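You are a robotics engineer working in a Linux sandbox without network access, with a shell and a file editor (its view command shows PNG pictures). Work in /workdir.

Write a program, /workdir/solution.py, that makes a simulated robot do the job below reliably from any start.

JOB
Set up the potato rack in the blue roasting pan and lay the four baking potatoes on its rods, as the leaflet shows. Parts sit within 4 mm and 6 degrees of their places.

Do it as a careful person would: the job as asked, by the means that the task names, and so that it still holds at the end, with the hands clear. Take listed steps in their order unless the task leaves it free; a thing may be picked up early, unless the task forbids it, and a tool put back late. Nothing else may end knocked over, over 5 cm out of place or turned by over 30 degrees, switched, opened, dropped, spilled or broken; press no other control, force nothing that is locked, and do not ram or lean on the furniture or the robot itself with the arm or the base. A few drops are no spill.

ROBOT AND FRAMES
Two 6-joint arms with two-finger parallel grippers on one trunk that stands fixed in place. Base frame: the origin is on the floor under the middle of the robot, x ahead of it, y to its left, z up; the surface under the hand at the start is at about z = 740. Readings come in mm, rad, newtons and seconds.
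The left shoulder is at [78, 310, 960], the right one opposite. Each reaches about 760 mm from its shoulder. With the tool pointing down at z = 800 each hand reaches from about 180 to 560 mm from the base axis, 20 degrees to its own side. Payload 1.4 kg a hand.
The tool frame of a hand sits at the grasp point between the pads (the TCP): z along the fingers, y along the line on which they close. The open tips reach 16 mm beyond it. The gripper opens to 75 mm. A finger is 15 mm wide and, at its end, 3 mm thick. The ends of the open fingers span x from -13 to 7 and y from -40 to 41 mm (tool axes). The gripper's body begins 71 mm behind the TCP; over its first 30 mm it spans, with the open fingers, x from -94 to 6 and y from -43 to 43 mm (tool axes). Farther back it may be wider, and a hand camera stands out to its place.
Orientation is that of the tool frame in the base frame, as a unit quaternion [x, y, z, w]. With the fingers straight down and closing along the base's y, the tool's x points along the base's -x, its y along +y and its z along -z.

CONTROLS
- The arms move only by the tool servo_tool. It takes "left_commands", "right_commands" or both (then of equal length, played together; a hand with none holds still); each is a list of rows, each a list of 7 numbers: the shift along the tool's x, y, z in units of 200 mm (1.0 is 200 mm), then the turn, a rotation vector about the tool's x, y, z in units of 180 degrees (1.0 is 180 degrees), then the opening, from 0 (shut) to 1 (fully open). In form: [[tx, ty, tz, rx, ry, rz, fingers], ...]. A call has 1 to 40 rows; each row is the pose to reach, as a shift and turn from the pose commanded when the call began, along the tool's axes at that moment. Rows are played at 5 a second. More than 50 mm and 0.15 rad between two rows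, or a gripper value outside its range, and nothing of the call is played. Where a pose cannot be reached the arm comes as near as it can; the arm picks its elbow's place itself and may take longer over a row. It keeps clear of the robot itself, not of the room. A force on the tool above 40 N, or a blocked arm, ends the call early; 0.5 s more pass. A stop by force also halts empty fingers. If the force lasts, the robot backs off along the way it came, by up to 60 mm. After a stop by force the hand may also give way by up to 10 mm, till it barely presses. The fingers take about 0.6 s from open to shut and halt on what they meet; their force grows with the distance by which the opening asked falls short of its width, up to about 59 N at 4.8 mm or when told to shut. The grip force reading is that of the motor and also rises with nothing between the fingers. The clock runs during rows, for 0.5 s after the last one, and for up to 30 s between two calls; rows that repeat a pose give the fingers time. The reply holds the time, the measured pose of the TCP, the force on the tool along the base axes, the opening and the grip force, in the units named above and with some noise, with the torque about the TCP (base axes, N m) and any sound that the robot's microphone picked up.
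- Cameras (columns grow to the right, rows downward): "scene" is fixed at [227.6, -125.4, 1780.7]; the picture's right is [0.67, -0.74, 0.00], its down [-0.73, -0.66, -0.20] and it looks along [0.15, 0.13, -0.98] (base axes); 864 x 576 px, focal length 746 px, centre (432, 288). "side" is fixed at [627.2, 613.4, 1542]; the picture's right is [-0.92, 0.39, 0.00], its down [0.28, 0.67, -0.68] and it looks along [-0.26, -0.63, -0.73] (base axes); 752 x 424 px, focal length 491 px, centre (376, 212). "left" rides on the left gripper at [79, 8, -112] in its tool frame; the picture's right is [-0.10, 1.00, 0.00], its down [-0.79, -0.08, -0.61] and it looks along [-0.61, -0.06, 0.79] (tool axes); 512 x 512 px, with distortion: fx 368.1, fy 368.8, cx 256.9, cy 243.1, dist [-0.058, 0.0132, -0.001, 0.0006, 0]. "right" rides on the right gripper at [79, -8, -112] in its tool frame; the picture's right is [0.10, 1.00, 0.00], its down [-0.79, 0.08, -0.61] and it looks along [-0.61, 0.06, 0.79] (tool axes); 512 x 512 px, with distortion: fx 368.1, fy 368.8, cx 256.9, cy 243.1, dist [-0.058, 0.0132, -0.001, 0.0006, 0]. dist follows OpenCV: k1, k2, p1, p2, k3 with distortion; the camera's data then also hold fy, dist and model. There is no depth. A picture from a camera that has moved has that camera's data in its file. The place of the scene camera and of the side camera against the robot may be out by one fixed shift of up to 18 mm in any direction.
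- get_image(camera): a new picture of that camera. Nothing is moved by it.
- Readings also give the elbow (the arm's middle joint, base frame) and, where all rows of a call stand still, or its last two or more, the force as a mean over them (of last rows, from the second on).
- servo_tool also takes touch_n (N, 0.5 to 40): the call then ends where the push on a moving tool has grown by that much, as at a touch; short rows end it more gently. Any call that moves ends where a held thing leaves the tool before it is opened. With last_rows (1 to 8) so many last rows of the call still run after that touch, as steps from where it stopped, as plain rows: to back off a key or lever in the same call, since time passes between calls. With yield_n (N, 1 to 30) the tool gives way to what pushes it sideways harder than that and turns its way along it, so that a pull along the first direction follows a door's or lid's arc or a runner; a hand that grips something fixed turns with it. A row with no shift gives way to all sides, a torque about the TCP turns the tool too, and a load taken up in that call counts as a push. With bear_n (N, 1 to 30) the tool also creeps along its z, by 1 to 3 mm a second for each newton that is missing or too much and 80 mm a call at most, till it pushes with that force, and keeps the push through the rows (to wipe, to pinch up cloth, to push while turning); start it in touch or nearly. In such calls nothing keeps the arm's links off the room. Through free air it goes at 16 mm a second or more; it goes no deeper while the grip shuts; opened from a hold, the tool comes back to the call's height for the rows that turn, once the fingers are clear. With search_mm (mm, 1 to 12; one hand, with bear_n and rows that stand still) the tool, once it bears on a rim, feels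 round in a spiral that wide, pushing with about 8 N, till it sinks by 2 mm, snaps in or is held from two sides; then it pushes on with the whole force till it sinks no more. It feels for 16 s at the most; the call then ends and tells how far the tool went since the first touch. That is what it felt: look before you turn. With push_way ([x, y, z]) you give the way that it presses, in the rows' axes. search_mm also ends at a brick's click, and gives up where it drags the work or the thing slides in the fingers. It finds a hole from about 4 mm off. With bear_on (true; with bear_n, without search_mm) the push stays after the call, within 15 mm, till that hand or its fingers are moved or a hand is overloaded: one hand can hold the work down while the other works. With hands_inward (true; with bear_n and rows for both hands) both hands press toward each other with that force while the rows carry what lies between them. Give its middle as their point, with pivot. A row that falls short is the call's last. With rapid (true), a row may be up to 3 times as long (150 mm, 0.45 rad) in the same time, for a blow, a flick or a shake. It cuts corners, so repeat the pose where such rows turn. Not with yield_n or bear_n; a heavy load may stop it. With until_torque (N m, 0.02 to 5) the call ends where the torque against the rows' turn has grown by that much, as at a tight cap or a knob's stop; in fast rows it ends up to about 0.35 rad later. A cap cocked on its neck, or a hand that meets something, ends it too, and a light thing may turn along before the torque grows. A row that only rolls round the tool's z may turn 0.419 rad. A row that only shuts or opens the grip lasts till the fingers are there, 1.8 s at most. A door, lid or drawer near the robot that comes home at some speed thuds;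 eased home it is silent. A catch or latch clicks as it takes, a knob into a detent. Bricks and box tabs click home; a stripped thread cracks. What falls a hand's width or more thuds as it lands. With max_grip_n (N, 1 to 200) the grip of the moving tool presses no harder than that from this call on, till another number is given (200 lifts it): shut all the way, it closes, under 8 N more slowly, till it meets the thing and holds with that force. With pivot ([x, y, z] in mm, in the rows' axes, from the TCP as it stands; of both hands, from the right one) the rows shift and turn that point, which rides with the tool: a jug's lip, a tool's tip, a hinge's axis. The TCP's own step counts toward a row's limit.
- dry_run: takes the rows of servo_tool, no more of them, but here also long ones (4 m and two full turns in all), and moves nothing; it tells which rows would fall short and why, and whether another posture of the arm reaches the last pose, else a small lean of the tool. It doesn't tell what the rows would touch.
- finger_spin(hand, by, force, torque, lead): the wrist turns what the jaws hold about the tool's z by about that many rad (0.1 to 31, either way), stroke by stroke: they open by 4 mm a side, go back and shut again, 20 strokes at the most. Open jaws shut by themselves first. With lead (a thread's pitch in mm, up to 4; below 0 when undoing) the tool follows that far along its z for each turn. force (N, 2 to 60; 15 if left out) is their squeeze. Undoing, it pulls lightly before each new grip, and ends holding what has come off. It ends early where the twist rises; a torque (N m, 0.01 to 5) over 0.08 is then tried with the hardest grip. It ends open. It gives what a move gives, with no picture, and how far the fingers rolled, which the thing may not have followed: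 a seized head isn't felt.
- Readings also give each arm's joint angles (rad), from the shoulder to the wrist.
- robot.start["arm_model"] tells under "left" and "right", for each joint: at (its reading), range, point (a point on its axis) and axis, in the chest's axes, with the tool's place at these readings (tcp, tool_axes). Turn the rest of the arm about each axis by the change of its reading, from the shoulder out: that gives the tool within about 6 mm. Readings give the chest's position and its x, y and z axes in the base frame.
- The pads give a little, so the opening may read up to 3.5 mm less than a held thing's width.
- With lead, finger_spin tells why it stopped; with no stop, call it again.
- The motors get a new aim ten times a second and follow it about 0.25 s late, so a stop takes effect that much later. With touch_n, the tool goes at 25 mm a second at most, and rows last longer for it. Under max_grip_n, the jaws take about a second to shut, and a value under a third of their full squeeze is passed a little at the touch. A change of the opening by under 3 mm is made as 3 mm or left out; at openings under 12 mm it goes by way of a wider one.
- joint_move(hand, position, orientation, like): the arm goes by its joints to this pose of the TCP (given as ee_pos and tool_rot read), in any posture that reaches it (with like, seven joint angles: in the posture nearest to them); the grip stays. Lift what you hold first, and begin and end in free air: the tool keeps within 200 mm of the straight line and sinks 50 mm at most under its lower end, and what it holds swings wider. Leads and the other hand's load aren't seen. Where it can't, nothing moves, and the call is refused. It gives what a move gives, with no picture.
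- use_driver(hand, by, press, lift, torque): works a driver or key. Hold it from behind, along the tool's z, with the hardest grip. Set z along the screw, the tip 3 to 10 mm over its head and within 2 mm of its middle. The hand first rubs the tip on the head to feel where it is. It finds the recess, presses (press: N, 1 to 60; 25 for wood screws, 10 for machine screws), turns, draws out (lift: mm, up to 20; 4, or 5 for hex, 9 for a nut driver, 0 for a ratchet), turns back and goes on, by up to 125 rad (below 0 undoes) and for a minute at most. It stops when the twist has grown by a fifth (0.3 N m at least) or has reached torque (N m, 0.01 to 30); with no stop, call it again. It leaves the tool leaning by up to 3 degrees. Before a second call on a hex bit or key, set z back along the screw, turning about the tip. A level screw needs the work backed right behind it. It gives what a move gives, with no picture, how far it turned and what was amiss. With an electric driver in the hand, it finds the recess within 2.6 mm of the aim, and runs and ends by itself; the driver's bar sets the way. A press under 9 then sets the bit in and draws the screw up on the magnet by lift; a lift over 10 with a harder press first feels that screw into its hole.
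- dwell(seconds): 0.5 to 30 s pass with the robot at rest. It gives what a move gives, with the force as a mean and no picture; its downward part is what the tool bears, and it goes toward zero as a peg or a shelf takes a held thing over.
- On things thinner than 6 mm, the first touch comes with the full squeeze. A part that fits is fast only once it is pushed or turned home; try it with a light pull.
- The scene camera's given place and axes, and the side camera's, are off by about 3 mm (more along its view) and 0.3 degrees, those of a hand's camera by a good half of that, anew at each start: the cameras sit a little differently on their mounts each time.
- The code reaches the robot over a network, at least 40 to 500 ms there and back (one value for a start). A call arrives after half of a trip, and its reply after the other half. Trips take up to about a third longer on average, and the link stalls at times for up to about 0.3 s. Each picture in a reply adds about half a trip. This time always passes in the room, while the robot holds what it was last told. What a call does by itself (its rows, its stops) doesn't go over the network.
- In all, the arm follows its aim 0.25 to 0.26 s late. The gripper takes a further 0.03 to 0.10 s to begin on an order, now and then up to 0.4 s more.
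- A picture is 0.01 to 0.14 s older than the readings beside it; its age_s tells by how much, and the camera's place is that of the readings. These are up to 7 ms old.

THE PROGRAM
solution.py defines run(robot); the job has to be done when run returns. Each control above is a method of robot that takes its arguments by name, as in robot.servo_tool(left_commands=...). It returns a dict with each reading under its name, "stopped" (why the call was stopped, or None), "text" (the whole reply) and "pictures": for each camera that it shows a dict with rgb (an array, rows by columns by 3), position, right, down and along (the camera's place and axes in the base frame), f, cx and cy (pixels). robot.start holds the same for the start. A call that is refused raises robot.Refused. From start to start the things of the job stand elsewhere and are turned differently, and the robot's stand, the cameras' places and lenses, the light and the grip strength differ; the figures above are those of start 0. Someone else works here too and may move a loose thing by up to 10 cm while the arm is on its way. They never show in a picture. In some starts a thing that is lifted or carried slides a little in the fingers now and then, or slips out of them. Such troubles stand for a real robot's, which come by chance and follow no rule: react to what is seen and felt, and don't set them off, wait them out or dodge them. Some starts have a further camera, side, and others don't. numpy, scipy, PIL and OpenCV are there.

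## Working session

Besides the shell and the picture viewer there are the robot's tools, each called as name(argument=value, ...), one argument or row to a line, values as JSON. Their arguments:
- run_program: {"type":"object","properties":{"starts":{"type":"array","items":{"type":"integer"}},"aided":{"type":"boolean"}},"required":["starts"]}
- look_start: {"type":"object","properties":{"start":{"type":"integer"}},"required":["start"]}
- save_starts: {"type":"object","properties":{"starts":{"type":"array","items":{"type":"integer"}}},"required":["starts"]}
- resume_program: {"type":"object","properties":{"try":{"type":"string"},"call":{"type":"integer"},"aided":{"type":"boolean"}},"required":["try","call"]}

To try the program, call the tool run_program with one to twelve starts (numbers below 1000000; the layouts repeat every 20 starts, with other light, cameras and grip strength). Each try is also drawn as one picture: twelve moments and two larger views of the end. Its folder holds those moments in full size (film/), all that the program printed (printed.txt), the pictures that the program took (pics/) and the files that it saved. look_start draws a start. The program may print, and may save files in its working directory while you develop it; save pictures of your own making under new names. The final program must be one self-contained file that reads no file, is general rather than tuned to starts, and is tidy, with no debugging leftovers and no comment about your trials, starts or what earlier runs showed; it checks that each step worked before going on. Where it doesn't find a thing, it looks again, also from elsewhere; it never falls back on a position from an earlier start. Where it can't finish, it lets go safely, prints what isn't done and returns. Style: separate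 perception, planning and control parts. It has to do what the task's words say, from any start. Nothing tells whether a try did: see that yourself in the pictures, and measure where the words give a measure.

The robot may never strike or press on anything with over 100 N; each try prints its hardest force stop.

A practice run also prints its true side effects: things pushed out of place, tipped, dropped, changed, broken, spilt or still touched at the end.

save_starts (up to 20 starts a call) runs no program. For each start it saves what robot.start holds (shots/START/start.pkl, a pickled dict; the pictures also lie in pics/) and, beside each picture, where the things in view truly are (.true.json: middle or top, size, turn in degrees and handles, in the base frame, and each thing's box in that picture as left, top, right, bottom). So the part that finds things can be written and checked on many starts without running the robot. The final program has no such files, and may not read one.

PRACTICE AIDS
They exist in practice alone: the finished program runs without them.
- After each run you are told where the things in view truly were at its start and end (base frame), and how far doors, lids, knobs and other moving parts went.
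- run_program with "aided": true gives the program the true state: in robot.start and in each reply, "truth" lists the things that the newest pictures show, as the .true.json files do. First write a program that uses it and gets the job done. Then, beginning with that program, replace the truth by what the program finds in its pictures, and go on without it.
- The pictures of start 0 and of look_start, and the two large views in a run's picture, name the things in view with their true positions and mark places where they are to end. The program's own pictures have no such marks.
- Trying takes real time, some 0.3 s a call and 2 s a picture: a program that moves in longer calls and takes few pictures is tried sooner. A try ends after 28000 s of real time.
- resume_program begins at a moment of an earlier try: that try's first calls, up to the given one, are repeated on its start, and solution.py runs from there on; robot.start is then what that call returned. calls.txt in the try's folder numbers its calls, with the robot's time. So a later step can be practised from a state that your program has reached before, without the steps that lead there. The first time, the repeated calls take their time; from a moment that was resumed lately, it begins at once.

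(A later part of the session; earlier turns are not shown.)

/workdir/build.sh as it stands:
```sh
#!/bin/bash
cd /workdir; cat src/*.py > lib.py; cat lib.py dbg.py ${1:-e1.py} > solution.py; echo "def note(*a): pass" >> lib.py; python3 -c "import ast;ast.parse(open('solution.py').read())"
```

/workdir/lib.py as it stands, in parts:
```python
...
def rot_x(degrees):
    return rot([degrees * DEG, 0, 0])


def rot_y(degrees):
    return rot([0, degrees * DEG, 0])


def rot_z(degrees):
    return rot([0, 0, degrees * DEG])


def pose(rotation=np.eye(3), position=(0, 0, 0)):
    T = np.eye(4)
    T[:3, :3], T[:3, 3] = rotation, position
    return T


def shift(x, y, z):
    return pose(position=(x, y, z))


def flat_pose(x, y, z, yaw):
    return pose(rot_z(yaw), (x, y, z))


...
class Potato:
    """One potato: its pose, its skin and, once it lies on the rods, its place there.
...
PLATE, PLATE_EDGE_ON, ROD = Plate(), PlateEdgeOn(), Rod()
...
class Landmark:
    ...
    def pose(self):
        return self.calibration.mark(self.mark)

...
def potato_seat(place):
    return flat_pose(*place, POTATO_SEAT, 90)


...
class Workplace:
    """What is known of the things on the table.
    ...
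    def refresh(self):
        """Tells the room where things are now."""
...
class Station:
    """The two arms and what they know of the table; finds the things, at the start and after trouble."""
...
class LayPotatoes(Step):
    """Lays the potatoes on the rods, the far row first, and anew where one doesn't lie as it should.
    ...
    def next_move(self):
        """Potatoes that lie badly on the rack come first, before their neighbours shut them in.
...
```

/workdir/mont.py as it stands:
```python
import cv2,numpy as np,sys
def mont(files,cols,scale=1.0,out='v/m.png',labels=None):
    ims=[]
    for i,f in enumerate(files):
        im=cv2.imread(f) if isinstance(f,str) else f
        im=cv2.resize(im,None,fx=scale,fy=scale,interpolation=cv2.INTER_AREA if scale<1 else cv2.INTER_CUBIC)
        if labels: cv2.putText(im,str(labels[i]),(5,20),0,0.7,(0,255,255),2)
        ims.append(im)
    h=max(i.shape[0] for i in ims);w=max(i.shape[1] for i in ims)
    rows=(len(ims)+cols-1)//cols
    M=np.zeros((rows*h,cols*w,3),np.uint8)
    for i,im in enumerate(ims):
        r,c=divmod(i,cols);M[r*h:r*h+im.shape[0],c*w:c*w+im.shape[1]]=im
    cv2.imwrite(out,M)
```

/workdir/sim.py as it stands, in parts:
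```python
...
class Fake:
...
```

```bash
cd /workdir && cat src/35_scene.py src/55_station.py; cat rt2.py
```

```text
class Landmark:
    """A thing that stands flat on the table, followed from picture to picture."""

    def __init__(self, name, outline, shapes, calibration, T):
        self.name, self.outline, self.shapes, self.calibration = name, outline, shapes, calibration
        self.mark = calibration.new_mark(T, 12.0)

    @property
    def pose(self):
        return self.calibration.mark(self.mark)

    @property
    def vague(self):
        """Whether it is known only from afar."""
        return np.trace(self.calibration.covariance[self.mark:self.mark + 2, self.mark:self.mark + 2]) > 100

    def touched(self, doubt=1.5):
        """Allows for the thing having been nudged."""
        if not self.vague:
            self.mark = self.calibration.new_mark(self.pose, doubt)

    def moved_to(self, T):
        self.mark = self.calibration.new_mark(T, 8.0)

    def sight(self, view, covers=()):
        """Fits the thing in a view near where it was, and lets the calibration learn from that.

        Returns its pose as this view has it, or None if it isn't there.
        """
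        view.pose = self.calibration.camera(view)
        doubt = self.calibration.doubt(view, self.mark)
        shapes = [shape.covered(covers) for shape in self.shapes]
        starts, least = [self.pose @ shift(x, 0, z) for x, z in ((0, 0), (4, -4), (-4, 4), (4, 4), (-4, -4))], (35, 0.55)
        if np.sqrt(doubt[0, 0] + doubt[1, 1]) > 8:
            offsets = np.random.default_rng(0).multivariate_normal(np.zeros(6), doubt / 3, 6, "ignore")
            starts = [self.pose, self._search(view, 60, 9)] + [self.pose @ from_twist(offset) for offset in offsets]
            starts = [fit_shape([self.outline.covered(covers)], [view], self.pose, doubt, (30, 24, 16, 10, 6), T).pose
                      for T in starts]
            least = (55, 0.7)
        fit = max((fit_shape(shapes, [view], self.pose, 2 * doubt, (10, 6, 4, 3, 2), T) for T in starts),
                  key=lambda fit: fit.count)
        miss = to_twist(inv(self.pose) @ fit.pose)
        if not fit.good(*least) or miss @ np.linalg.solve(doubt, miss) > 40:
            return None
        self.calibration.add(view, self.mark, fit)
        return self.calibration.camera(view) @ inv(view.pose) @ fit.pose

    def find_again(self, view, covers=()):
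        """Looks for the thing in a wider area, in case it has been moved."""
        view.pose = self.calibration.camera(view)
        start, doubt = self._search(view, 130, 45), spread(10, 10, 2, 0.4, 0.4, 5)
        T = fit_shape([self.outline.covered(covers)], [view], start, doubt, (24, 16, 10, 6)).pose
        fit = fit_shape([shape.covered(covers) for shape in self.shapes], [view], start, doubt, (10, 6, 4, 3, 2), T)
        if not fit.good(60, 0.7):
            return None
        self.mark = self.calibration.new_mark(fit.pose, 4.0)
        return self.sight(view, covers)

    def _search(self, view, distance, turn):
        T = self.pose
        top = TopView(view, T[:2, 3] - distance - 160, T[:2, 3] + distance + 160, T[2, 3] + 16)
        return top.search(self.outline, T[2, 3], heading(T) + np.arange(-turn, turn + 1, 3),
                          allowed=lambda places: norm(places[..., :2] - T[:2, 3], axis=-1) < distance)[0][1]


def level(T):
    return flat_pose(*T[:3, 3], heading(T))


def has_moved(before, now):
    return norm(to_twist(inv(before) @ facing(now, before[:3, 0])) * [1, 1, 0, 0, 0, 100]) > 6


def survey(view, known=None):
    """The rough places of the things in a picture from above, added to those known; None for what isn't seen."""
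    found = dict(known or {"pan": None, "rest": None, "holder": None, "potatoes": []})
    top = TopView(view, (200, -640), (800, 580), TABLE_Z + 18)
    kinds = {"pan": PAN, "rest": REST, "holder": HOLDER}

    def on(name, places, margin):
        if found[name] is None:
            return np.zeros(places.shape[:2], bool)
        return (np.abs(apply(inv(found[name]), places)[..., :2]) < kinds[name][0].vertices.max(0)[:2] + margin).all(-1)

    def free(places):
        return ~np.any([on(name, places, 15) for name in kinds], 0)

    for name, shapes in kinds.items():
        if found[name] is None:
            score, T = top.search(shapes[0], TABLE_Z, range(-90, 90, 3), allowed=free)[0]
            if score > (0.4 if name == "pan" else 0.56):
                T = fit_shape(shapes, [view], T, spread(4, 4, 0.1, 0.01, 0.01, 2), (5, 4, 3)).pose
                found[name] = facing(level(T), (1, 0, 0))
    high = TopView(view, (200, -640), (800, 580), TABLE_Z + POTATO_SEAT)
    spots = (top.search(POTATO, TABLE_Z + POTATO_HEIGHT, range(-90, 90, 10), 4, allowed=free)
             + high.search(POTATO, high.z, range(-90, 90, 10), 4, allowed=lambda places: on("pan", places, 5)))
    for score, T in sorted(spots, key=lambda spot: -spot[0]):
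        if score > 0.65 and all(norm(T[:2, 3] - other[:2, 3]) > 45 for other in found["potatoes"]):
            found["potatoes"] = (found["potatoes"] + [T])[:4]
    return found
class Station:
    """The two arms and what they know of the table; finds the things, at the start and after trouble."""

    LANDMARKS = ("pan", "holder", "rest")

    def __init__(self, robot):
        self.robot, self.room = robot, Room()
        self.calibration = Calibration({hand: Chain(robot.start, hand) for hand in HANDS})
        self.arms = {hand: Arm(robot, hand, self.calibration, self.room) for hand in HANDS}
        self.arms["left"].other, self.arms["right"].other = self.arms["right"], self.arms["left"]
        self.scene_shift = np.eye(4)
        self.place = self.surveyed = self.first_overview = None

    def overview(self):
        view = View("scene", self.robot.get_image(camera="scene")["pictures"]["scene"])
        view.pose = self.scene_shift @ view.given
        return view

    def nearest_arm(self, point):
        return self.arms["left" if point[1] > 0 else "right"]

    def park(self, arm):
        T = pose(DOWN, (280, 440 * SIDE[arm.hand], 960))
        if norm(to_twist(inv(T) @ arm.tool) * [1, 1, 1, 100, 100, 100]) > 25:
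            arm.travel(T)

    def look_at(self, arm, target, yaw, pitch, distance, row_angle, gap=25.0):
        """Takes a picture of a point from as near to the given way as the arm can."""
        arm.plan.other_arm = arm.other.plan.balls(arm.other.angles)
        changes = itertools.product((0, 12, -12, 25, -25, 45, -45), (0, 8, -8, 16, -16, 26), (0, -25, 30, 60))
        changes = sorted((abs(a) / 15 + abs(b) / 8 + abs(c) / 25, a, b, c) for a, b, c in changes)
        T = arm.plan.cheapest(((cost, aim_camera(arm.mount, target, yaw + a, pitch + b, distance + c, row_angle))
                               for cost, a, b, c in changes), gap)
        if T is None:
            raise NoViewpoint("the %s arm has no place to look from" % arm.hand)
        arm.travel(T)
        return arm.look()

    def look_round(self, enough):
        """Surveys the table from above and, till enough is found, through the hands' cameras."""
        overview = self.overview()
        found = survey(overview)
        if self.place is None:
            self.first_overview = overview
        for hand, y in (("left", 280), ("left", 40), ("right", -40), ("right", -300)):
            arm = self.arms[hand]
            if not enough(found) and arm.held is None:
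                found = survey(self.look_at(arm, (500, y, TABLE_Z), 0, 0, 360, 10, 60), found)
                self.park(arm)
        return found

    def find_things(self):
        """Surveys the table and calibrates both arms on the pan and the holder, which must stand still for it."""
        self.calibration.reset()
        self.room.boxes, self.place, self.scene_shift = {}, None, np.eye(4)
        self.room.put(("unknown",), shift(0, 0, TABLE_Z), (300, -700, 0), (800, 500, 100))
        for arm in self.arms.values():
            arm.fingers(0)
            self.park(arm)
        found = self.look_round(lambda found: all(found[name] is not None for name in self.LANDMARKS))
        for name in self.LANDMARKS:
            if found[name] is None:
                raise Trouble("the %s isn't to be seen" % name)
        place = Workplace(self.calibration, self.room, found)
        for arm in self.arms.values():
            self.calibrate(arm, place)
            self.park(arm)
        again = survey(self.overview())
        for name in self.LANDMARKS:
            if again[name] is not None and has_moved(found[name], again[name]):
                raise Trouble("the %s was moved meanwhile" % name)
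        self.scene_shift = place.pan.pose @ inv(found["pan"])
        self.surveyed = {name: self.scene_shift @ found[name] for name in self.LANDMARKS}
        place.rest.moved_to(self.surveyed["rest"])
        potatoes = max(again["potatoes"], found["potatoes"], key=len)
        place.potatoes = [Potato(self.scene_shift @ T) for T in potatoes]
        place.refresh()
        self.place = place

    def calibrate(self, arm, place):
        """Looks at the pan and the holder from several sides, coming nearer as the arm's errors become known."""
        ways = [(20, 0, 330, 0.1), (55, 5, 310, 0.25), (90, 15, 280, 0.4), (25, 25, 240, 0.1),
                (0, 5, 330, 0.1), (40, 15, 300, 0.1), (70, 5, 330, 0.2), (10, 20, 280, 0.1)]
        seen = 0
        for yaw, pitch, distance, share in ways:
            target = (1 - share) * place.pan.pose[:3, 3] + share * place.holder.pose[:3, 3] + [0, 0, 20]
            view = self.look_at(arm, target, -SIDE[arm.hand] * yaw, pitch, distance, 12, (70, 50, 40, 35)[seen])
            if place.pan.sight(view) is not None or place.pan.find_again(view) is not None:
                place.holder.sight(view)
                place.refresh()
                seen += 1
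            if seen == 4:
                return
        raise Trouble("the %s hand's camera doesn't find the pan" % arm.hand)

    def locate(self, arm, landmark):
        """Takes a closer look at a landmark that is known only from afar."""
        if not landmark.vague:
            return
        place, middle = self.place, landmark.pose[:3, 3]
        covers = place.rack().values() if landmark is place.pan else ()
        self.park(arm.other)
        for yaw in (heading(landmark.pose), bearing(arm.hand, middle), bearing(arm.hand, middle) - 30 * SIDE[arm.hand]):
            with contextlib.suppress(NoViewpoint):
                view = place.beside_potatoes(self.look_at(arm, middle, yaw, 5, 340, 9))
                if landmark.sight(view, covers) is not None or landmark.find_again(view, covers) is not None:
                    place.refresh()
                    return
        raise Trouble("the %s isn't to be seen" % landmark.name)

    def approach(self, arm, landmark, T):
        """Brings the tool to a pose in a landmark's frame, and returns the landmark's pose as seen from there."""
        self.locate(arm, landmark)
        arm.travel(landmark.pose @ T)
        seen = landmark.sight(arm.look())
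        if seen is None and not self.place.loose:
            raise Trouble("the %s isn't where it was" % landmark.name)
        return landmark.pose if seen is None else seen

    def find_loose(self, last):
        """Looks for a loose part near where it was last, from above and then from three sides; None if in vain."""
        place, part, overview = self.place, self.place.due, self.overview()
        likely = NewEdges(place.beside_rack(overview), self.first_overview, last[:3, 3], 250).likeliest(part, 6)
        note('likely',[(round(float(s),2),T[:3,3].round().tolist()) for s,T in likely[:3]],last[:3,3])
        for T in [T for score, T in likely[:1] if score > 0.25] + [last]:
            middle = apply(T, part.middle)
            arm = self.nearest_arm(middle)
            arm.fingers(0)
            views = [self.look_at(arm, middle, -SIDE[arm.hand] * yaw, 0, 310, 15, 35) for yaw in (0, 50, 100)]
            self.park(arm)
            guesses = [T for _, T in likely] + [last] + place.vacant()
            found = fit_loose(part, views, guesses, overview.eye, place.may_be_loose)
            if found is not None:
                note('found loose',views[0].index,tw(inv(place.pan.pose)@found@shift(*part.middle)),rel_near('notched' if part is PLATE else 'rack rod',apply(found,part.middle)))
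                return found
        return None

    def withdraw(self):
        """Brings both hands up and out of the way. What they hold goes back if their grip is in doubt."""
        for arm in self.arms.values():
            lost, arm.trust = arm.pause(), arm.trust - 1
            if lost is not None:
                self.place.lose(lost)
            arm.rise_clear()
        for arm in sorted(self.arms.values(), key=lambda arm: arm.load is not None):
            if arm.load is not None and arm.trust <= 0:
                self.place.lose(arm.put_back())
                arm.rise_clear()
            self.park(arm)

    def take_stock(self):
        """Looks where the things are now, as some may have been moved or dropped."""
        place, held = self.place, self.place.in_hand
        found = self.look_round(lambda found: len(found["potatoes"]) + (held is not None) >= 4)
        for name in self.LANDMARKS:
            before, landmark = self.surveyed[name], getattr(place, name)
            if found[name] is not None:
                self.surveyed[name] = now = facing(found[name], before[:3, 0])
                if has_moved(before, now):
                    note('MOVED',name,tw(inv(before)@now))
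                    landmark.moved_to(now)
                    continue
            landmark.touched(2.5)
        potatoes = [] if held is None else [held]
        for T in found["potatoes"]:
            laid = [potato for potato in place.laid.values() if norm(potato.pose[:2, 3] - T[:2, 3]) < 10]
            potatoes.append(laid[0] if laid else Potato(T))
        place.potatoes = potatoes[:4]
        place.refresh()
        nearest = self.nearest_arm(place.pan.pose[:3, 3])
        arm = nearest if nearest.held is None else nearest.other
        self.locate(arm, place.pan)
        self.park(arm)

    def attempt(self, step):
        """Runs a step, and after trouble takes stock and runs it again. Returns whether it got done."""
        for tries in range(step.PATIENCE):
            try:
                if tries:
                    self.withdraw()
                if tries and self.place is not None:
                    self.take_stock()
                step.run()
                return True
            except (Trouble, self.robot.Refused) as trouble:
                print("Trouble with %s: %s" % (step.name, trouble))
                note('TROUBLE',step.name,trouble,len(VIEWS))
        return False

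    def stand_down(self):
        """Puts back what a hand still holds, and parks the arms."""
        for _ in range(3):
            with contextlib.suppress(Trouble, self.robot.Refused):
                for arm in self.arms.values():
                    arm.trust = 0
                self.withdraw()
                return


from dev import *
import sim,json
F=sim.Fake(9);st=Station(F)
for (x,y,yaw) in [(585,-50,0),(585,0,0),(585,50,0),(574,-107,-4),(564,-57,-3),(535,-57,-1),(523,-8,2)]:
    pan=flat_pose(x,y,740,yaw)
    place=Workplace(st.calibration,st.room,dict(pan=pan,holder=flat_pose(x-180,y,740,0),rest=flat_pose(506,y-260,740,0),potatoes=[]));st.place=place
    place.plates+= [-1,1];place.rods+=[-21,-55,55,21];place.stored[PLATE]=[];place.stored[ROD]=[]
    lp=LayPotatoes(st)
    for name,have in (('alone',lambda p:[p]),('+relay',lambda p:{p,(-38,52)}),('all',lambda p:lp.PLACES)):
        out=[]
        for p in lp.PLACES:
            res=''
            for roll in (-5,5):
                place.potatoes=[]
                for q in have(p):
                    po=Potato(pan@potato_seat(q)@pose(rot_x(roll*(q==p))));po.place=q;place.potatoes.append(po)
                    if q==p: me=po
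                place.refresh()
                r='-'
                for k,s in enumerate((0.45,0.65,0.85)):
                    m=lp.best_move([me],[p],0,s)
                    if m: r=m.hand[0]+str(k);break
                res+=r+' '
            out.append(res)
        print((x,y),name,out)
```

```bash
cd /workdir && ls runs | tail -8; for s in runs/036_*; do echo $s; grep -v "^   fit" $s/log.txt | grep -E "laid|MOVE|TROUBLE" | tail -8 | cut -c1-210; done; cat e7.py | head -70
```

```text
035_start6
035_start7
035_start9
036_start1
036_start12
036_start15
036_start5
036_start7
runs/036_start1
laid 204 (38, -52) [-8.25  2.13 -1.66] [ 1.99 -0.29 -0.86] False ('TRUE', [1.0, -1.0, 0.0], 2, 3)
laid 204 (38, 52) [0.81 3.07 2.81] [ 3.99  3.3  -2.27] True ('TRUE', [0.0, 0.0, 0.0], 1, 3)
TROUBLE the potatoes 0 not on the rods, 1 lying askew 205
laid 205 (-38, 52) [1.93 3.51 4.08] [ 1.42  0.66 -0.75] True ('TRUE', [0.0, 0.0, 1.0], 2, 2)
laid 205 (-38, -52) [-0.67 -0.36 -0.03] [ 1.71 -1.08 -0.71] True ('TRUE', [1.0, -2.0, 0.0], 1, 2)
laid 206 (38, -52) [-8.06  2.25 -1.96] [ 2.1  -0.43 -0.97] False ('TRUE', [1.0, -1.0, 0.0], 2, 3)
laid 206 (38, 52) [0.83 3.1  2.26] [ 4.02  2.88 -2.28] True ('TRUE', [0.0, 0.0, 0.0], 1, 3)
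TROUBLE the potatoes 0 not on the rods, 1 lying askew 207
runs/036_start12
laid 175 (-38, -52) [3.52 3.15 1.67] [ 2.08  0.07 -2.57] True ('TRUE', [-1.0, 0.0, 0.0], 2, 1)
laid 176 (38, -52) [ 0.11 -1.16  1.12] [ 2.76 -1.18 -1.93] True ('TRUE', [0.0, -1.0, 0.0], 2, 2)
laid 176 (38, 52) [-1.41  5.41 -0.56] [ 2.    2.98 -0.23] True ('TRUE', [-1.0, 2.0, 0.0], -1, 4)
TROUBLE the potatoes 1 not on the rods, 0 lying askew 177
laid 181 (-38, -52) [3.47 3.13 1.73] [ 2.44  0.16 -2.57] True ('TRUE', [-1.0, 0.0, 0.0], 2, 1)
laid 182 (38, -52) [-0.63 -1.06  1.06] [ 3.53 -1.04 -1.82] True ('TRUE', [0.0, -1.0, 0.0], 2, 2)
laid 182 (38, 52) [-1.29  5.3  -0.99] [ 1.73  3.12 -0.28] True ('TRUE', [-1.0, 2.0, 0.0], -1, 4)
TROUBLE the potatoes 1 not on the rods, 0 lying askew 183
runs/036_start15
laid 173 (-38, -52) [2.38 4.12 0.64] [ 1.5   0.95 -1.38] True ('TRUE', [-0.9, 1.7, 1.0], 2, 4)
laid 174 (38, 52) [3.8  5.97 1.11] [ 2.2   0.94 -0.62] True ('TRUE', [-1.1, 1.4, 1.0], 1, 4)
laid 174 (38, -52) [-0.21  3.57  1.48] [ 2.22  1.1  -0.82] True ('TRUE', [0.1, 1.3, 1.0], 2, 3)
TROUBLE the potatoes 1 not on the rods, 0 lying askew 175
laid 179 (-38, -52) [2.33 4.21 0.77] [ 1.61  0.85 -1.49] True ('TRUE', [-0.9, 1.7, 1.0], 2, 4)
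laid 180 (38, 52) [3.7  5.85 1.06] [ 2.04  0.88 -0.58] True ('TRUE', [-1.1, 1.4, 1.0], 1, 4)
laid 180 (38, -52) [-0.98  3.8   1.64] [ 2.64  1.16 -0.61] True ('TRUE', [0.1, 1.3, 1.0], 2, 3)
TROUBLE the potatoes 1 not on the rods, 0 lying askew 181
runs/036_start5
laid 178 (38, 52) [-4.97 -2.38 -7.08] [-1.88 -7.85  3.49] False ('TRUE', [1.0, -8.0, -1.0], -5, 9)
laid 178 (38, -52) [-0.08  3.27  1.77] [-1.45  0.79  2.24] True ('TRUE', [0.0, -1.0, 0.0], 2, 3)
TROUBLE the potatoes 0 not on the rods, 1 lying askew 179
laid 179 (-38, 52) [ 1.71  5.81 -0.14] [ 1.03  0.01 -1.13] True ('TRUE', [0.0, 0.0, 0.0], 1, 4)
laid 179 (-38, -52) [-0.34 -0.28  1.64] [ 1.98 -2.24 -1.74] True ('TRUE', [1.0, -2.0, 0.0], 3, 2)
laid 180 (38, 52) [-5.07 -2.3  -6.98] [-1.78 -7.69  3.37] False ('TRUE', [1.0, -8.0, -1.0], -5, 9)
laid 180 (38, -52) [-0.01  3.14  2.05] [-1.53  0.81  2.34] True ('TRUE', [0.0, -1.0, 0.0], 2, 3)
TROUBLE the potatoes 0 not on the rods, 1 lying askew 181
runs/036_start7
TROUBLE the potatoes the pan isn't to be seen 98
TROUBLE the potatoes the pan isn't to be seen 101
TROUBLE the potatoes the pan isn't to be seen 104
TROUBLE the potatoes the pan isn't to be seen 107
TROUBLE the potatoes the pan isn't to be seen 110
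TROUBLE the potatoes the pan isn't to be seen 113
TROUBLE the potatoes the pan isn't to be seen 116
TROUBLE the potatoes the pan isn't to be seen 119
import traceback
def run(robot):
    st=None
    try:
        st=Station(Spy(robot));st.attempt(FindThings(st,'find'));rng=np.random.default_rng(int(abs(st.place.pan.pose[0,3])*100));place=st.place
        def offset(name,T,half):
            for _ in range(300):
                a=rng.uniform(0,6.283);D=shift(*rng.uniform(25,100)*np.array([np.cos(a),np.sin(a),0]))@T@pose(rot_z(rng.normal(0,5)))@inv(T)
                b=np.array([(x,y,0,1) for x in np.linspace(-half[0],half[0],9) for y in np.linspace(-half[1],half[1],9)]);b=moved_balls(D@T,b);b[:,2]=755
                if st.room.clearance(b,name)>5 and 330<(D@T)[0,3]<615: return D
            return np.eye(4)
        def phantom(name):
            lm=getattr(place,name);D=offset([name,'plate','rod']+[('potato',p) for p in place.laid.values()],lm.pose,lm.outline.vertices.max(0));say('INJECT',name,tw(inv(lm.pose)@D@lm.pose)[[0,1,5]].round())
            was=lm.vague;lm.mark=st.calibration.new_mark(D@lm.pose,8 if was else 0.7);st.surveyed[name]=D@st.surveyed[name]
            if name=='pan':
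                for p in place.laid.values(): p.pose=D@p.pose
            place.refresh()
        steps=[SetPlate(st,'right'),SetPlate(st,'left'),*(LayRod(st,n,x) for n,x in enumerate((-21,-55,55,21),1)),LayPotatoes(st)]
        before={steps[rng.integers(2)]:'holder',steps[2+rng.integers(4)]:'rest'};after={steps[rng.integers(2)]:'pan',steps[2+rng.integers(4)]:'pan'}
        ts=FitPart.take_stored
        def ts_(s,*a):
            if s in before: phantom(before.pop(s))
            ts(s,*a)
            if s in after: phantom(after.pop(s))
        FitPart.take_stored=ts_
        ev=list(rng.permutation(['potato','pan','drop','over']));take=LayPotatoes.take;low=LayPotatoes.lower;sr=LayPotatoes.see_rack
        def drop(arm):
            for g in (1,1,0): r=arm.robot.servo_tool(**{arm.hand+'_commands':[[0,0,-0.2*(g==1 and arm.reply is None),0,0,0,g]]*4})
            arm.reply=r;say('INJECT drop',arm.hand,arm.tool[:3,3].round());raise Trouble('injected')
        def take_(s,m):
            e=ev[0] if ev else None
            if e=='potato' and not m.potato.place:
                ev.pop(0);D=offset([('potato',m.potato)],m.potato.pose,(44,27));say('INJECT potato',tw(inv(m.potato.pose)@D@m.potato.pose)[[0,1,5]].round());m.potato.pose=D@m.potato.pose;place.refresh()
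            take(s,m)
            if e=='pan': ev.pop(0);phantom('pan')
            if e=='drop': ev.pop(0);drop(st.arms[m.hand])
        def low_(s,arm,*a):
            if ev and ev[0]=='over': ev.pop(0);arm.line(shift(*rng.normal(0,8,2),10)@arm.tool);drop(arm)
            return low(s,arm,*a)
        LayPotatoes.take=take_;LayPotatoes.lower=low_
        while steps and st.attempt(steps[0]): steps.pop(0)
        st.stand_down();say('left to do',len(steps));final_report(st)
    except Exception: say(traceback.format_exc())
    finally: dump()
```

```bash
cd /workdir && cat src/45_world.py; grep -n "class Potato" -A95 src/25_things.py | sed -n 1,200p
```

```text
def plate_seat(side):
    return shift(0, 110 * side, PAN_FLOOR)


def rod_seat(x):
    return flat_pose(x, 0, ROD_SEAT, 90)


def potato_seat(place):
    return flat_pose(*place, POTATO_SEAT, 90)


STORES = {PLATE: [flat_pose(x, 0, 6, 90) for x in HOLDER_SLOTS], ROD: [shift(0, y, 22) for y in REST_PLACES]}


class Workplace:
    """What is known of the things on the table.

    A part of the rack is `stored` (its pose on the holder or the rest), `loose` (its pose where it
    was seen last), in a hand, or `fitted` (the key to its seat in the pan).
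    """

    def __init__(self, calibration, room, found):
        self.calibration, self.room = calibration, room
        self.pan = Landmark("pan", PAN_OUTLINE, PAN, calibration, found["pan"])
        self.holder = Landmark("holder", HOLDER[0], HOLDER, calibration, found["holder"])
        self.rest = Landmark("rest", REST[0], REST, calibration, found["rest"])
        self.potatoes = [Potato(T) for T in found["potatoes"]]
        self.plates, self.rods, self.loose, self.in_hand, self.last_plate = [], [], [], None, None
        self.fitted, self.store = {PLATE: self.plates, ROD: self.rods}, {PLATE: self.holder, ROD: self.rest}
        self.stored = {part: list(poses) for part, poses in STORES.items()}
        room.put(("leaflet",), shift(self.pan.pose[0, 3] + 100, self.pan.pose[1, 3], TABLE_Z) @ pose(rot_y(30)),
                 (0, -240, 0), (100, 240, 320))
        room.put(("others",), shift(0, self.rest.pose[1, 3] - 130, TABLE_Z), (330, -400, 0), (800, 0, 120))
        self.refresh()

    def rack(self):
        """The parts that are in the pan, as boxes by name."""
        boxes = {("plate", side): ((-81, 110 * side - 4, 0), (81, 110 * side + 4, 56)) for side in self.plates}
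        boxes.update({("rod", x): ((x - 4, -122, ROD_SEAT - 4), (x + 4, 122, ROD_SEAT + 4)) for x in self.rods})
        return boxes

    @property
    def due(self):
        """The kind of part that is being fitted."""
        return PLATE if len(self.plates) < 2 else ROD

    def vacant(self):
        """The poses in its store at which no part of the kind that is due should be left."""
        return [self.store[self.due].pose @ T for T in STORES[self.due][len(self.stored[self.due]):]]

    def may_be_loose(self, T):
        """Whether a part at this pose would bear on something, and be none of those stored or fitted."""
        part = self.due
        seats = map(plate_seat if part is PLATE else rod_seat, self.fitted[part])
        others = [self.store[part].pose @ S for S in self.stored[part]] + [self.pan.pose @ S for S in seats]
        return all(part.apart(T, S) > 10 for S in others) and self.solids().clearance(moved_balls(T, part.balls)) < 8

    def over_pan(self, point):
        return (np.abs(apply(inv(self.pan.pose), point)[:2]) < (85, 135)).all()

    def lose(self, T):
        """Notes that what was in a hand has come down somewhere below this pose."""
        if self.in_hand is None:
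            self.loose.append(lifted(T, TABLE_Z + 25 - apply(T, self.due.middle)[2]))
        else:
            self.potatoes, self.in_hand = self.others(self.in_hand), None
        self.refresh()

    @property
    def laid(self):
        return {potato.place: potato for potato in self.potatoes if potato.place}

    def refresh(self):
        """Tells the room where things are now."""
        room, pan = self.room, self.pan.pose
        room.table = self.calibration.table
        room.boxes = {name: box for name, box in room.boxes.items() if name[0] in ("leaflet", "others")}
        room.put(("pan",), pan, (-85, -135, 0), (85, 135, 28))
        room.put(("holder",), self.holder.pose, (-38, -88, 0), (38, 88, 58 if self.stored[PLATE] else 18))
        room.put(("rest",), self.rest.pose, (-122, -66, 0), (122, 66, 30))
        for name, (low, high) in self.rack().items():
            room.put(name, pan, low, high, 4 if name[0] == "rod" else 0)
        for k, T in enumerate(self.loose):
            room.put_part(("loose", k), self.due, T)
        for potato in self.potatoes:
            if potato is not self.in_hand:
                room.put(("potato", potato), potato.pose, (-44, -27, -21), (44, 27, 21), 17)

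    def solids(self):
        """A finer room for the fingers, in which the pan is hollow and the stores bear only what is stored."""
        room = Room()
        room.table = self.room.table
        room.boxes = {name: box for name, box in self.room.boxes.items()
                      if name[0] not in ("pan", "holder", "rest", "loose")}
        for landmark, boxes in ((self.pan, PAN_BOXES), (self.holder, HOLDER[0].boxes), (self.rest, REST[0].boxes)):
            for k, box in enumerate(boxes):
                room.put((landmark, k), landmark.pose, *box)
        for part, poses in self.stored.items():
            for k, T in enumerate(poses):
                room.put_part((part, k), part, self.store[part].pose @ T)
        return room

    def beside_rack(self, view):
        for box in self.rack().values():
            view = view.without(apply(self.pan.pose, corners(*box)), 1)
        return view

    def others(self, potato):
        return [other for other in self.potatoes if other is not potato]

    def beside_potatoes(self, view):
        for potato in self.laid.values():
            view = view.without(potato.vertices, 8)
        return view

    def plate_top(self, side):
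        return PlateTop().covered(((x - 7, -125 - 110 * side, 37), (x + 7, 125 - 110 * side, 51)) for x in self.rods)

    def see_pan(self, view):
        return self.pan.sight(self.beside_potatoes(view), self.rack().values())

    def see_plate(self, view, pan, side):
        """The pose of a plate that stands in the pan, or None if it isn't seen there."""
        seat, shapes, doubt = pan @ plate_seat(side), [self.plate_top(side)], spread(2.5, 2, 1.2, 1.5, 0.3, 0.5)
        starts = [seat @ shift(x, 0, 0) for x in (0, -3, 3, -6, 6)]
        starts += [self.last_plate @ shift(x, 0, 0) for x in (0, -1.5, 1.5) if self.last_plate is not None]
        fit = max((fit_shape(shapes, [view], seat, doubt, (12, 8, 5, 3, 2), T) for T in starts
                   if norm(T[:3, 3] - seat[:3, 3]) < 10), key=lambda fit: fit.count)
        if not fit.good(50, 0.65):
            return None
        self.last_plate = fit.pose
        return fit.pose

    def see_rod(self, view, pan, x):
        """Whether a rod is seen to lie in its notches at both ends."""
        shapes = [Placed(self.plate_top(side), plate_seat(side)) for side in self.plates]
        plates = max((fit_shape(shapes, [view], pan, spread(4, 3, 2, 0.4, 0.4, 0.8), (10, 6, 4, 3, 2), pan @ shift(*way, 0))
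                      for way in ((0, 0), (5, 0), (-5, 0), (0, 5), (0, -5))), key=lambda fit: fit.count)
        seat = plates.pose @ rod_seat(x)
        rod = fit_shape([RodShaft(-1)], [view], seat, spread(0.1, 3, 3, 0.01, 2, 2), (14, 8, 5, 5))
        ends = apply(inv(seat) @ rod.pose, [(-110, 0, 0), (110, 0, 0)])
        note('rod check',view.index,plates.count,round(plates.share,2),rod.count,round(rod.share,2),ends[:,1:].ravel())
        return plates.good(80, 0.6) and rod.good(12, 0.6) and norm(ends[:, 1:], axis=1).max() < 3.5

    def see_rack(self, view, T, doubt):
        """The pose of the finished rack, going by its rods and plates; None if it isn't seen near T."""
        shapes = ([Placed(RodShaft(1), rod_seat(x)) for x in self.rods]
                  + [Placed(self.plate_top(side), plate_seat(side)) for side in self.plates])
        view = self.beside_potatoes(view)
        starts = [T @ shift(0, k * doubt[1], 0) for k in ((0, 1.3, -1.3) if doubt[1] > 1 else (0,))]
        fit = max((fit_shape(shapes, [view], T, doubt, (22, 14, 8, 5, 3, 2), start) for start in starts),
                  key=lambda fit: fit.count)
        note('rack seen',view.index,fit.count,round(fit.share,2),tw(inv(T)@fit.pose))
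        return fit.pose if fit.good(12, 0.35) and norm(fit.pose[:3, 3] - T[:3, 3]) < 12 else None


335:class Potato:
336-    """One potato: its pose, its skin and, once it lies on the rods, its place there.
337-
338-    While a hand has it, `close_up` is its skin as that hand sees it.
339-    """
340-
341-    def __init__(self, T):
342-        self.pose, self.place, self.fits = T, None, False
343-        self.skin, self.close_up = Skin(), None
344-
345-    @property
346-    def known(self):
347-        return bool(self.skin.patches)
348-
349-    @property
350-    def on_rack(self):
351-        return self.pose[2, 3] > TABLE_Z + 45
352-
353-    @property
354-    def roll(self):
355-        return abs(np.arcsin(self.pose[2, 1])) / DEG
356-
357-    @property
358-    def vertices(self):
359-        return apply(self.pose, POTATO.vertices)
360-
361-    def recognise(self, view, others):
362-        """Finds it by its outline alone, whichever way round and up it lies, and learns its skin."""
363-        outline = [Masked(POTATO, self._apart(view, others))]
364-        for rolls, doubt, share in (([POTATO_ROLL], spread(10, 10, 2, 0.3, 0.3, 10), 0.8),
365-                                    ([POTATO_ROLL, -15, 165, 195], spread(10, 10, 3, 10, 4, 10), 0.55)):
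366-            guesses = [level(self.pose) @ pose(rot_z(yaw) @ rot_x(roll)) for yaw in (0, 180) for roll in rolls]
367-            fit = max((fit_shape(outline, [view], T, doubt, (30, 20, 12, 8, 5, 3, 2)) for T in guesses),
368-                      key=lambda fit: fit.count)
369-            if fit.good(40, share):
370-                self.pose = fit.pose
371-                self.skin.learn(view, fit.pose)
372-                return True
373-        return False
374-
375-    def follow(self, view, others, T, doubt):
376-        """Finds it near a pose by its speckles and its outline; where the speckles don't show, by its outline."""
377-        skin, outline = self.close_up or self.skin, Masked(POTATO, self._apart(view, others))
378-        view = self._apart(view, [other for other in others
379-                                  if norm(other.pose[:3, 3] - view.eye) < norm(T[:3, 3] - view.eye)])
380-        rough = fit_shape([outline], [view], T, np.minimum(doubt, spread(20, 20, 20, 1, 2, 20)), (30, 20, 12, 8, 5))
381-        starts = [rough.pose @ pose(rot_x(roll)) for roll in (0, 10, -10, 20, -20, 30, -30)]
382-        starts.insert(rough.good(40, 0.6), T)
383-        fits = []
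384-        for start in starts:
385-            start = fit_shape([skin], [view], start, spread(1.5, 1.5, 1.5, 6, 3, 3), (12, 6)).pose
386-            fit = fit_shape([skin, outline], [view], T, doubt, (5, 3, 2), start)
387-            if fit.good(40, 0.3) and fit_shape([skin], [view], fit.pose, doubt / 100, (2,)).good(12, 0.3):
388-                self.pose = fit.pose
389-                return True
390-            fits.append(fit)
391-        best = max(fits, key=lambda fit: fit.count)
392-        if not best.good(45, 0.25) and not fit_shape([outline], [view], best.pose, doubt / 100, (3,)).good(30, 0.45):
393-            return False
394-        self.pose = best.pose
395-        return True
396-
397-    @staticmethod
398-    def _apart(view, others):
399-        for other in others:
400-            view = view.without(other.vertices, 10)
401-        return view
402-
403-
404-def pan_vertices():
405-    loops = []
406-    for t in np.linspace(0, np.pi / 2, 4):
407-        c, s = 1 - np.cos(t), 1 - np.sin(t)
408-        for inset, z in ((2.5 * c, 28 - 2.5 * s), (1.2 + 6.4 * c, 6.4 * s)):
409-            for k, (sx, sy) in enumerate([(1, 1), (-1, 1), (-1, -1), (1, -1)]):
410-                a = (k + np.linspace(0, 1, 7)) * np.pi / 2
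411-                loops.append(np.c_[sx * 72.6 + (12.4 - inset) * np.cos(a),
412-                                   sy * 122.6 + (12.4 - inset) * np.sin(a), np.full(7, z)])
413-    return np.vstack(loops)
414-
415-
416-def potato_vertices(count=1500):
417-    """A potato, with x along it and y across its width: an ellipsoid scaled by a polynomial."""
418-    k = np.arange(count) + 0.5
419-    x, turn = 1 - 2 * k / count, k * np.pi * (3 - 5 ** 0.5)
420-    u = np.c_[x, np.sqrt(1 - x * x) * np.cos(turn), np.sqrt(1 - x * x) * np.sin(turn)]
421-    powers = [(i, j, n - i - j) for n in (7, 8) for i in range(n + 1) for j in range(n + 1 - i)]
422-    scale = sum(c * np.prod(u ** p, axis=1) for c, p in zip(POTATO_TERMS, powers))
423-    return u * scale[:, None] * [44, 27, 21]
424-
425-
426-def potato_normals(count):
427-    points, surface = potato_vertices(count), potato_vertices(3000)
428-    near = [surface[norm(surface - point, axis=1) < 7] for point in points]
429-    normals = np.array([np.linalg.svd(patch - patch.mean(0))[2][2] for patch in near])
430-    return normals * np.sign((normals * points).sum(1, keepdims=True))
```

```bash
cd /workdir && cat > rt3.py <<'E'
from dev import *
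import sim,json,sys
F=sim.Fake(9);st=Station(F)
cases=[(-5,-2.3,-7,-1.8,-7.8),(-8.2,2,-1.7,2,-0.3),(-9,0,-6,1,0),(9,0,5,1,0),(12,3,0,0,2)]
for (x,y,yaw) in [(585,-50,0),(585,50,0),(574,-107,-4),(564,-57,-3),(535,-57,-1),(523,-8,2)]:
    pan=flat_pose(x,y,740,yaw)
    place=Workplace(st.calibration,st.room,dict(pan=pan,holder=flat_pose(x-180,y,740,0),rest=flat_pose(506,y-260,740,0),potatoes=[]));st.place=place
    place.plates+= [-1,1];place.rods+=[-21,-55,55,21];place.stored[PLATE]=[];place.stored[ROD]=[]
    lp=LayPotatoes(st)
    for name,have in (('alone',lambda p:[p]),('row',lambda p:lp.PLACES[:2])):
        out=[]
        for p in lp.PLACES[:2]:
            res=''
            for r_,pi,ya,dx,dy in cases:
              for flip in (0,180):
                place.potatoes=[]
                for q in have(p):
                    T=potato_seat(q)@pose(rot_z(flip))
                    if q==p: T=shift(dx,dy,0)@T@pose(rot_z(ya)@rot_y(pi)@rot_x(r_))
                    po=Potato(pan@T);po.place=q;po.fits=q!=p;place.potatoes.append(po)
                    if q==p: me=po
                place.refresh()
                m=lp.next_move()
                res+=(m.hand[0]+('%+d'%m.roll if m.roll else '') if m and m.potato is me else '-')+' '
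            out.append(res)
        print((x,y),name,out)
E
./build.sh e7.py; python3 rt3.py
```

```text
(585, -50) alone ['r r r r r r r r r r ', 'l r l r l r l - - - ']
(585, -50) row ['r r r r r r r r r r ', 'l r l - l - l - - - ']
(585, 50) alone ['r r - r - r l r - - ', 'l l l l l - l l l l ']
(585, 50) row ['r r - r - r - r - - ', 'l l l l l - l l l l ']
(574, -107) alone ['r r r r r r r r r r ', 'r r r r r r r r r r ']
(574, -107) row ['r r r r r r r r r r ', 'r r r r r r r r - - ']
(564, -57) alone ['r r r r r r r r r r ', 'r r r r r r l r r r ']
(564, -57) row ['r r r r r r r r r r ', 'r r l r l r l - l - ']
(535, -57) alone ['r r r r r r r r r r ', 'r r r r r r l r l r ']
(535, -57) row ['r r r r r r r r r r ', 'r r r r r r l r l l ']
(523, -8) alone ['r r r r r r r r r r ', 'l l l l l l l l l l ']
(523, -8) row ['r r r r r r r r r r ', 'l l l l l l l l l l ']
```

```bash
cd /workdir && for s in 5 1; do grep -v "^   fit" runs/036_start$s/log.txt | grep -E "^chi|laid|MOVE|TROUBLE|settled|sunk|INJECT" | grep -n "" | awk 'NR==1||/MOVE |laid|TROUBLE|settled|INJECT|MOVED/' | head -28 | cut -c1-170; echo; done
```

```text
1:chi [0.72 0.65 0.64 0.83 0.86 2.   1.06 2.76 0.91 0.96] pan [581.25 -63.83 739.18   0.     0.    -1.59] [([585.0, -50.0, 754.0], -90.0, 0)]
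2:INJECT holder [ 12. -59.  14.]
3:TROUBLE the right plate the holder isn't where it was 9
4:MOVED holder [  1.82  59.73   0.83   0.     0.   -13.94]
8:INJECT pan [-18. -34.  10.]
9:TROUBLE the left plate the pan isn't where it was 20
10:MOVED pan [23.42 31.03 -0.    0.    0.   -9.86]
27:INJECT pan [-29.  10.   0.]
28:TROUBLE rod 1 the pan isn't where it was 39
29:MOVED pan [ 29.21 -10.54   0.     0.     0.    -0.03]
33:INJECT rest [-96.   7.  -1.]
34:TROUBLE rod 4 the rest isn't where it was 59
35:MOVED rest [95.51 -6.11 -0.    0.    0.    0.72]
37:MOVE right 0 (38, 52) pitch 50 roll 0 cost 2.2
38:INJECT drop right [475. 131. 817.]
39:TROUBLE the potatoes injected 74
40:MOVE right 0 (38, -52) pitch 44 roll 0 cost 1.4
41:INJECT pan [-21. -46.   3.]
42:TROUBLE the potatoes the rack isn't where it was 82
43:MOVED pan [22.58 45.3  -0.    0.    0.   -2.73]
44:TROUBLE the potatoes the pan isn't to be seen 85
45:MOVE right 0 (38, -52) pitch 50 roll 0 cost 1.6
46:INJECT potato [-27.   5.   6.]
47:INJECT drop right [ 626. -118.  859.]
48:TROUBLE the potatoes injected 96
49:MOVE right 1 (-38, 52) pitch 50 roll 0 cost 1.7
53:settled [ 1.2  -1.74  0.02  2.29  0.63  0.42] ('TRUE', [0.0, -2.0, 0.0], 2, 2)
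54:laid 112 (-38, 52) [2.71 0.46 0.55] [ 1.19 -1.2  -0.05] True ('TRUE', [0.0, -2.0, 0.0], 2, 2)

1:chi [0.83 0.72 0.49 1.18 1.19 1.05 1.75 1.34 1.94 1.54] pan [584.01  -3.06 740.     0.     0.    -0.86] [([585.0, 0.0, 754.0], -90.0, 0)]
2:INJECT holder [-33.  -3.  -3.]
3:TROUBLE the right plate the holder isn't where it was 9
4:MOVED holder [33.17  5.08  0.01  0.    0.    3.34]
5:TROUBLE the right plate the move ended early: stopped in row 6 (right hand): the held thing left the tool; the commanded pose is now the measured one 11
9:INJECT pan [-18.  22.   1.]
10:TROUBLE the left plate the pan isn't where it was 23
11:MOVED pan [ 17.89 -21.86  -0.     0.     0.    -1.38]
15:INJECT rest [-48.  26.  -1.]
16:TROUBLE rod 1 the rest isn't to be seen 33
17:MOVED rest [ 48.84 -24.57  -0.     0.     0.     1.02]
19:INJECT pan [-1. 26.  5.]
20:TROUBLE rod 2 the pan isn't where it was 45
21:MOVED pan [ -1.48 -25.46  -0.     0.     0.    -5.19]
25:MOVE left 2 (38, 52) pitch 38 roll 0 cost 1.3
26:INJECT drop left [630.  48. 858.]
27:TROUBLE the potatoes injected 74
28:MOVE right 0 (-38, 52) pitch 44 roll 0 cost 1.1
29:INJECT potato [0. 0. 0.]
31:settled [-1.59 -0.99 -0.95 -3.04 -2.38 -3.01] ('TRUE', [1.0, 0.0, -1.0], -3, 9)
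32:laid 86 (-38, 52) [-2.24 -2.32 -3.6 ] [ 3.23  0.14 -1.13] True ('TRUE', [1.0, 0.0, -1.0], -3, 9)
33:MOVE right 0 (38, -52) pitch 44 roll 0 cost 2.1
34:INJECT drop right [547.  43. 862.]
35:TROUBLE the potatoes injected 90
36:MOVE right 0 (-38, 52) pitch 38 roll -21 cost 2.6
37:INJECT pan [-24.  21.   6.]
38:TROUBLE the potatoes the rack isn't where it was 98
39:MOVED pan [ 22.31 -22.66  -0.     0.     0.    -5.92]
```

```bash
cd /workdir && cat lays.py; cat dbg.py; cat e1.py; python3 lays.py 033 | cut -c1-200 | head -70
```

```text
import numpy as np,glob,re,sys,collections
np.set_printoptions(precision=1,suppress=True,linewidth=200)
num=lambda l:[float(x) for x in re.findall(r'-?\d+\.?\d*',l)]
R=[]
for f in sorted(sum([glob.glob('runs/%s_*/log.txt'%r) for r in sys.argv[1:]],[])):
    m=None;dropped=False
    for l in open(f):
        if l.startswith('INJECT drop'): dropped=True
        if l.startswith('MOVE '): v=num(l);m=dict(f=f[5:-8],hand=l.split()[1],place=(int(v[1]),int(v[2])),pitch=v[3],roll=v[4],n=0,dropped=dropped)
        if m and l.startswith('aligned'): m['elbow']=num(l)[1]
        if m and l.startswith('sunk'): m['sunk']=np.array(num(l));m['n']+=1
        if m and l.startswith('settled'): v=num(l);m['settled']=np.array(v[:6]);m['true']=np.array(v[6:])
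        if m and l.startswith('laid') and 'true' in m and str(m['place']) in l:
            m['fits']='True' in l;v=num(l);m['seen']=np.array(v[3:9]);m['true2']=np.array(v[9:]);R.append(m);m=None
if __name__=='__main__':
    G=collections.defaultdict(list)
    for m in R:
        if m['roll']==0 and len(m['true2'])==5: G[m['hand'],m['place']].append(m)
    for k,ms in sorted(G.items()):
        T=np.array([m['true2'] for m in ms]);print(k,len(ms),'unfit',sum(not m['fits'] for m in ms),'elbow',round(np.mean([m['elbow'] for m in ms])),'mean',T.mean(0),'sd',T.std(0))
    for m in R:
        t=m['true2']
        if m['roll']==0 and len(t)==5 and (np.hypot(*t[:2])>3.5 or np.hypot(t[3],t[4])>5.5): print(m['f'],m['hand'],m['place'],int(m['pitch']),'e',int(m['elbow']),'n',m['n'],'drop'*m['dropped'],'sunk',m['sunk'],'set',m['settled'],'T',t,m['fits'])
# ---------------- dev only
import pickle,time
np.set_printoptions(precision=2,suppress=True,linewidth=200)
def tw(T):
    t=to_twist(T);return np.r_[t[:3],t[3:]/DEG]
VIEWS=[];MOVES=[];FOLLOWS=[];FITS=[];TRUTH={};TRUTHS=[]
_look=Arm.look
def look_(s):
    v=_look(s);v.index=len(VIEWS);v.truth=TRUTH.get('t');v.opening=s.opening;VIEWS.append(v)
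    if len(VIEWS)>5: w=VIEWS[-6];w.image=w.light=w.free=None;w.rgb=cv2.imencode('.png',w.rgb)[1]
    return v
Arm.look=look_
_fit=fit_shape
def fit_shape(shapes,views,guess,doubt,reaches=(6,4,3,2),start=None):
    f=_fit(shapes,views,guess,doubt,reaches,start)
    if reaches[-1]<4:
        for v in views:
            U=[];M=[]
            for sh in shapes:
                n,p,m,_=sh.find(v,f.pose,3)
                if n: U.append(v.project(apply(f.pose,p)) if isinstance(sh,(Skin,Placed,Masked)) else sh.outline(v,f.pose)[1]);M.append(m)
            if U: FITS.append((getattr(v,'index',-1),np.vstack(U),np.vstack(M)))
        LOG.append(fmt('   fit',[getattr(v,'index',-1) for v in views],type(shapes[0]).__name__,f.count,round(f.share,2),tw(inv(guess)@f.pose)))
    return f
class Spy:
    def __init__(s,r): s.r=r;s.start=r.start;s.Refused=r.Refused;s.n=0
    def __getattr__(s,k):
        def f(**kw):
            r=getattr(s.r,k)(**kw);s.n+=1
            if k=='servo_tool': MOVES.append((s.n,kw,{a:b for a,b in r.items() if a not in ('pictures','truth')}))
            if r.get('truth'):
                TRUTH['t']=r['truth'];TRUTHS.append((s.n,r['truth']))
            if r.get('stopped') or 'sound' in r['text'].lower(): say('  !!',s.n,r.get('stopped'),[l for l in r['text'].split('\n') if 'sound' in l.lower() or 'hear' in l.lower()])
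            return r
        return f
LOG=[]
def fmt(*a): return ' '.join(str(x) for x in a)
def note(*a): LOG.append(fmt(*a))
def say(*a): note(*a);print(*a)
def rel_true(name,arm):
    p=true('pan');t=true(name)
    if not p or not t: return None
    P=flat_pose(*p[0][0][:2],740,p[0][1]+90);c,y,tilt=min(t,key=lambda x:norm(np.array(x[0])-arm.tool[:3,3]))
    return 'TRUE',apply(inv(P),c).round(1).tolist(),round((y-p[0][1]-90+45)%90-45),tilt
def rel_near(name,at):
    p=true('pan');t=true(name)
    if not p or not t: return None
    P=flat_pose(*p[0][0][:2],740,p[0][1]+90);c,y,tilt=min(t,key=lambda x:norm(np.array(x[0])-at))
    return 'TRUE',apply(inv(P),c).round(1).tolist(),round(y-p[0][1]-90),tilt
def rel_place(place):
    p=true('pan');t=true('potato')
    if not p or not t: return None
    P=flat_pose(*p[0][0][:2],740,p[0][1]+90);c,y,tilt=min(t,key=lambda x:norm(apply(inv(P),x[0])[:2]-place))
    return 'TRUE',(apply(inv(P),c)-[*place,68]).round(1).tolist(),round((y-p[0][1]+90)%180-90),tilt
def dump(job=None):
    open('log.txt','w').write('\n'.join(LOG))
    out=[]
    for v in VIEWS:
        w=copy.copy(v);w.image=None;w.light=None;w.free=None;out.append(w.__dict__)
    pickle.dump((out,FITS),open('views.pkl','wb'));pickle.dump(TRUTHS,open('truths.pkl','wb'));pickle.dump((MOVES,FOLLOWS),open('moves.pkl','wb'))
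def true(name):
    t=TRUTH.get('t',[]);t=t['things'] if isinstance(t,dict) else t
    return [(x['centre'],x['yaw'],x['tilt']) for x in t if name in x['name']]

_follow=Arm.follow
def follow_(s,path,*a,**k):
    r0=s.readings.copy();a0=s.angles.copy();aim0=s.aim.copy();d0=s.droop.copy()
    try: _follow(s,path,*a,**k)
    finally: FOLLOWS.append(dict(hand=s.hand,n=len(path),r0=r0,a0=a0,aim0=aim0,goal=np.array(path[-1]),a1=s.angles.copy(),r1=s.readings.copy(),aim=s.aim.copy(),droop=d0))
Arm.follow=follow_

def final_report(job):
    job.overview()
    p=true('pan')
    if not p: return
    P=flat_pose(*p[0][0][:2],740,p[0][1]+90);out=[]
    say('FINAL',' '.join('%s,%s,%s/%d/%d'%(*np.round(r[1]).astype(int),r[2],r[3]) for r in map(rel_place,LayPotatoes.PLACES) if r))
import traceback
_run=run
def run(robot):
    try: final_report(_run(Spy(robot)))
    except Exception: say(traceback.format_exc())
    finally: dump()
('left', (-38, -52)) 8 unfit 1 elbow 57 mean [-0.9 -1.2  0.1  1.4  2.2] sd [1.  2.1 0.3 0.9 0.7]
('left', (-38, 52)) 15 unfit 2 elbow 57 mean [-0.8 -1.1  0.2  2.1  2.3] sd [0.8 1.3 0.4 0.7 1.1]
('left', (38, -52)) 5 unfit 0 elbow 58 mean [ 0.  -1.9  0.   2.6  2.2] sd [0.9 0.4 0.  0.5 0.4]
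('left', (38, 52)) 6 unfit 0 elbow 58 mean [-0.  -0.8  0.2  2.   1.7] sd [0.1 1.1 0.4 0.6 0.5]
('right', (-38, -52)) 3 unfit 0 elbow 77 mean [-0.7 -0.4  0.3  1.3  1.7] sd [0.4 0.5 0.5 0.5 0.5]
('right', (-38, 52)) 1 unfit 0 elbow 63 mean [-1.7  0.4  0.   2.   2. ] sd [0. 0. 0. 0. 0.]
('right', (38, -52)) 5 unfit 0 elbow 54 mean [-0.1 -0.8  0.2  1.2  2.8] sd [0.9 1.  0.4 0.7 0.4]
('right', (38, 52)) 5 unfit 2 elbow 47 mean [ 0.3 -0.5  0.2 -0.4  3.4] sd [0.9 0.4 0.4 1.5 1.9]
033_start60 left (-38, -52) 32 e 58 n 2  sunk [-0.8  0.3  0.6 -0.4  0.2 -0.3] set [-2.1 -0.9 -2.1 -0.4  1.1  0.8] T [-0.  -4.7  0.   2.   2. ] False
033_start64 left (-38, 52) 32 e 59 n 1  sunk [-1.4 -0.9  0.8 -0.2  0.4 -0.6] set [-2.2 -1.8  0.8 -2.6  1.1  0.7] T [ 1.4 -3.8  0.   2.   3. ] False
033_start67 right (38, 52) 38 e 48 n 5  sunk [ 0.8 -1.   1.3  0.  -0.3 -0.3] set [-0.8 -1.  -0.7 -5.  -3.2 -3.7] T [ 1.5 -1.1  0.  -3.   6. ] False
033_start67 left (-38, 52) 50 e 41 n 5  sunk [1.1 1.  1.3 0.5 0.1 0.8] set [1.8 0.2 2.3 2.7 1.  1.5] T [-0.5 -3.6  0.   2.   3. ] False
```

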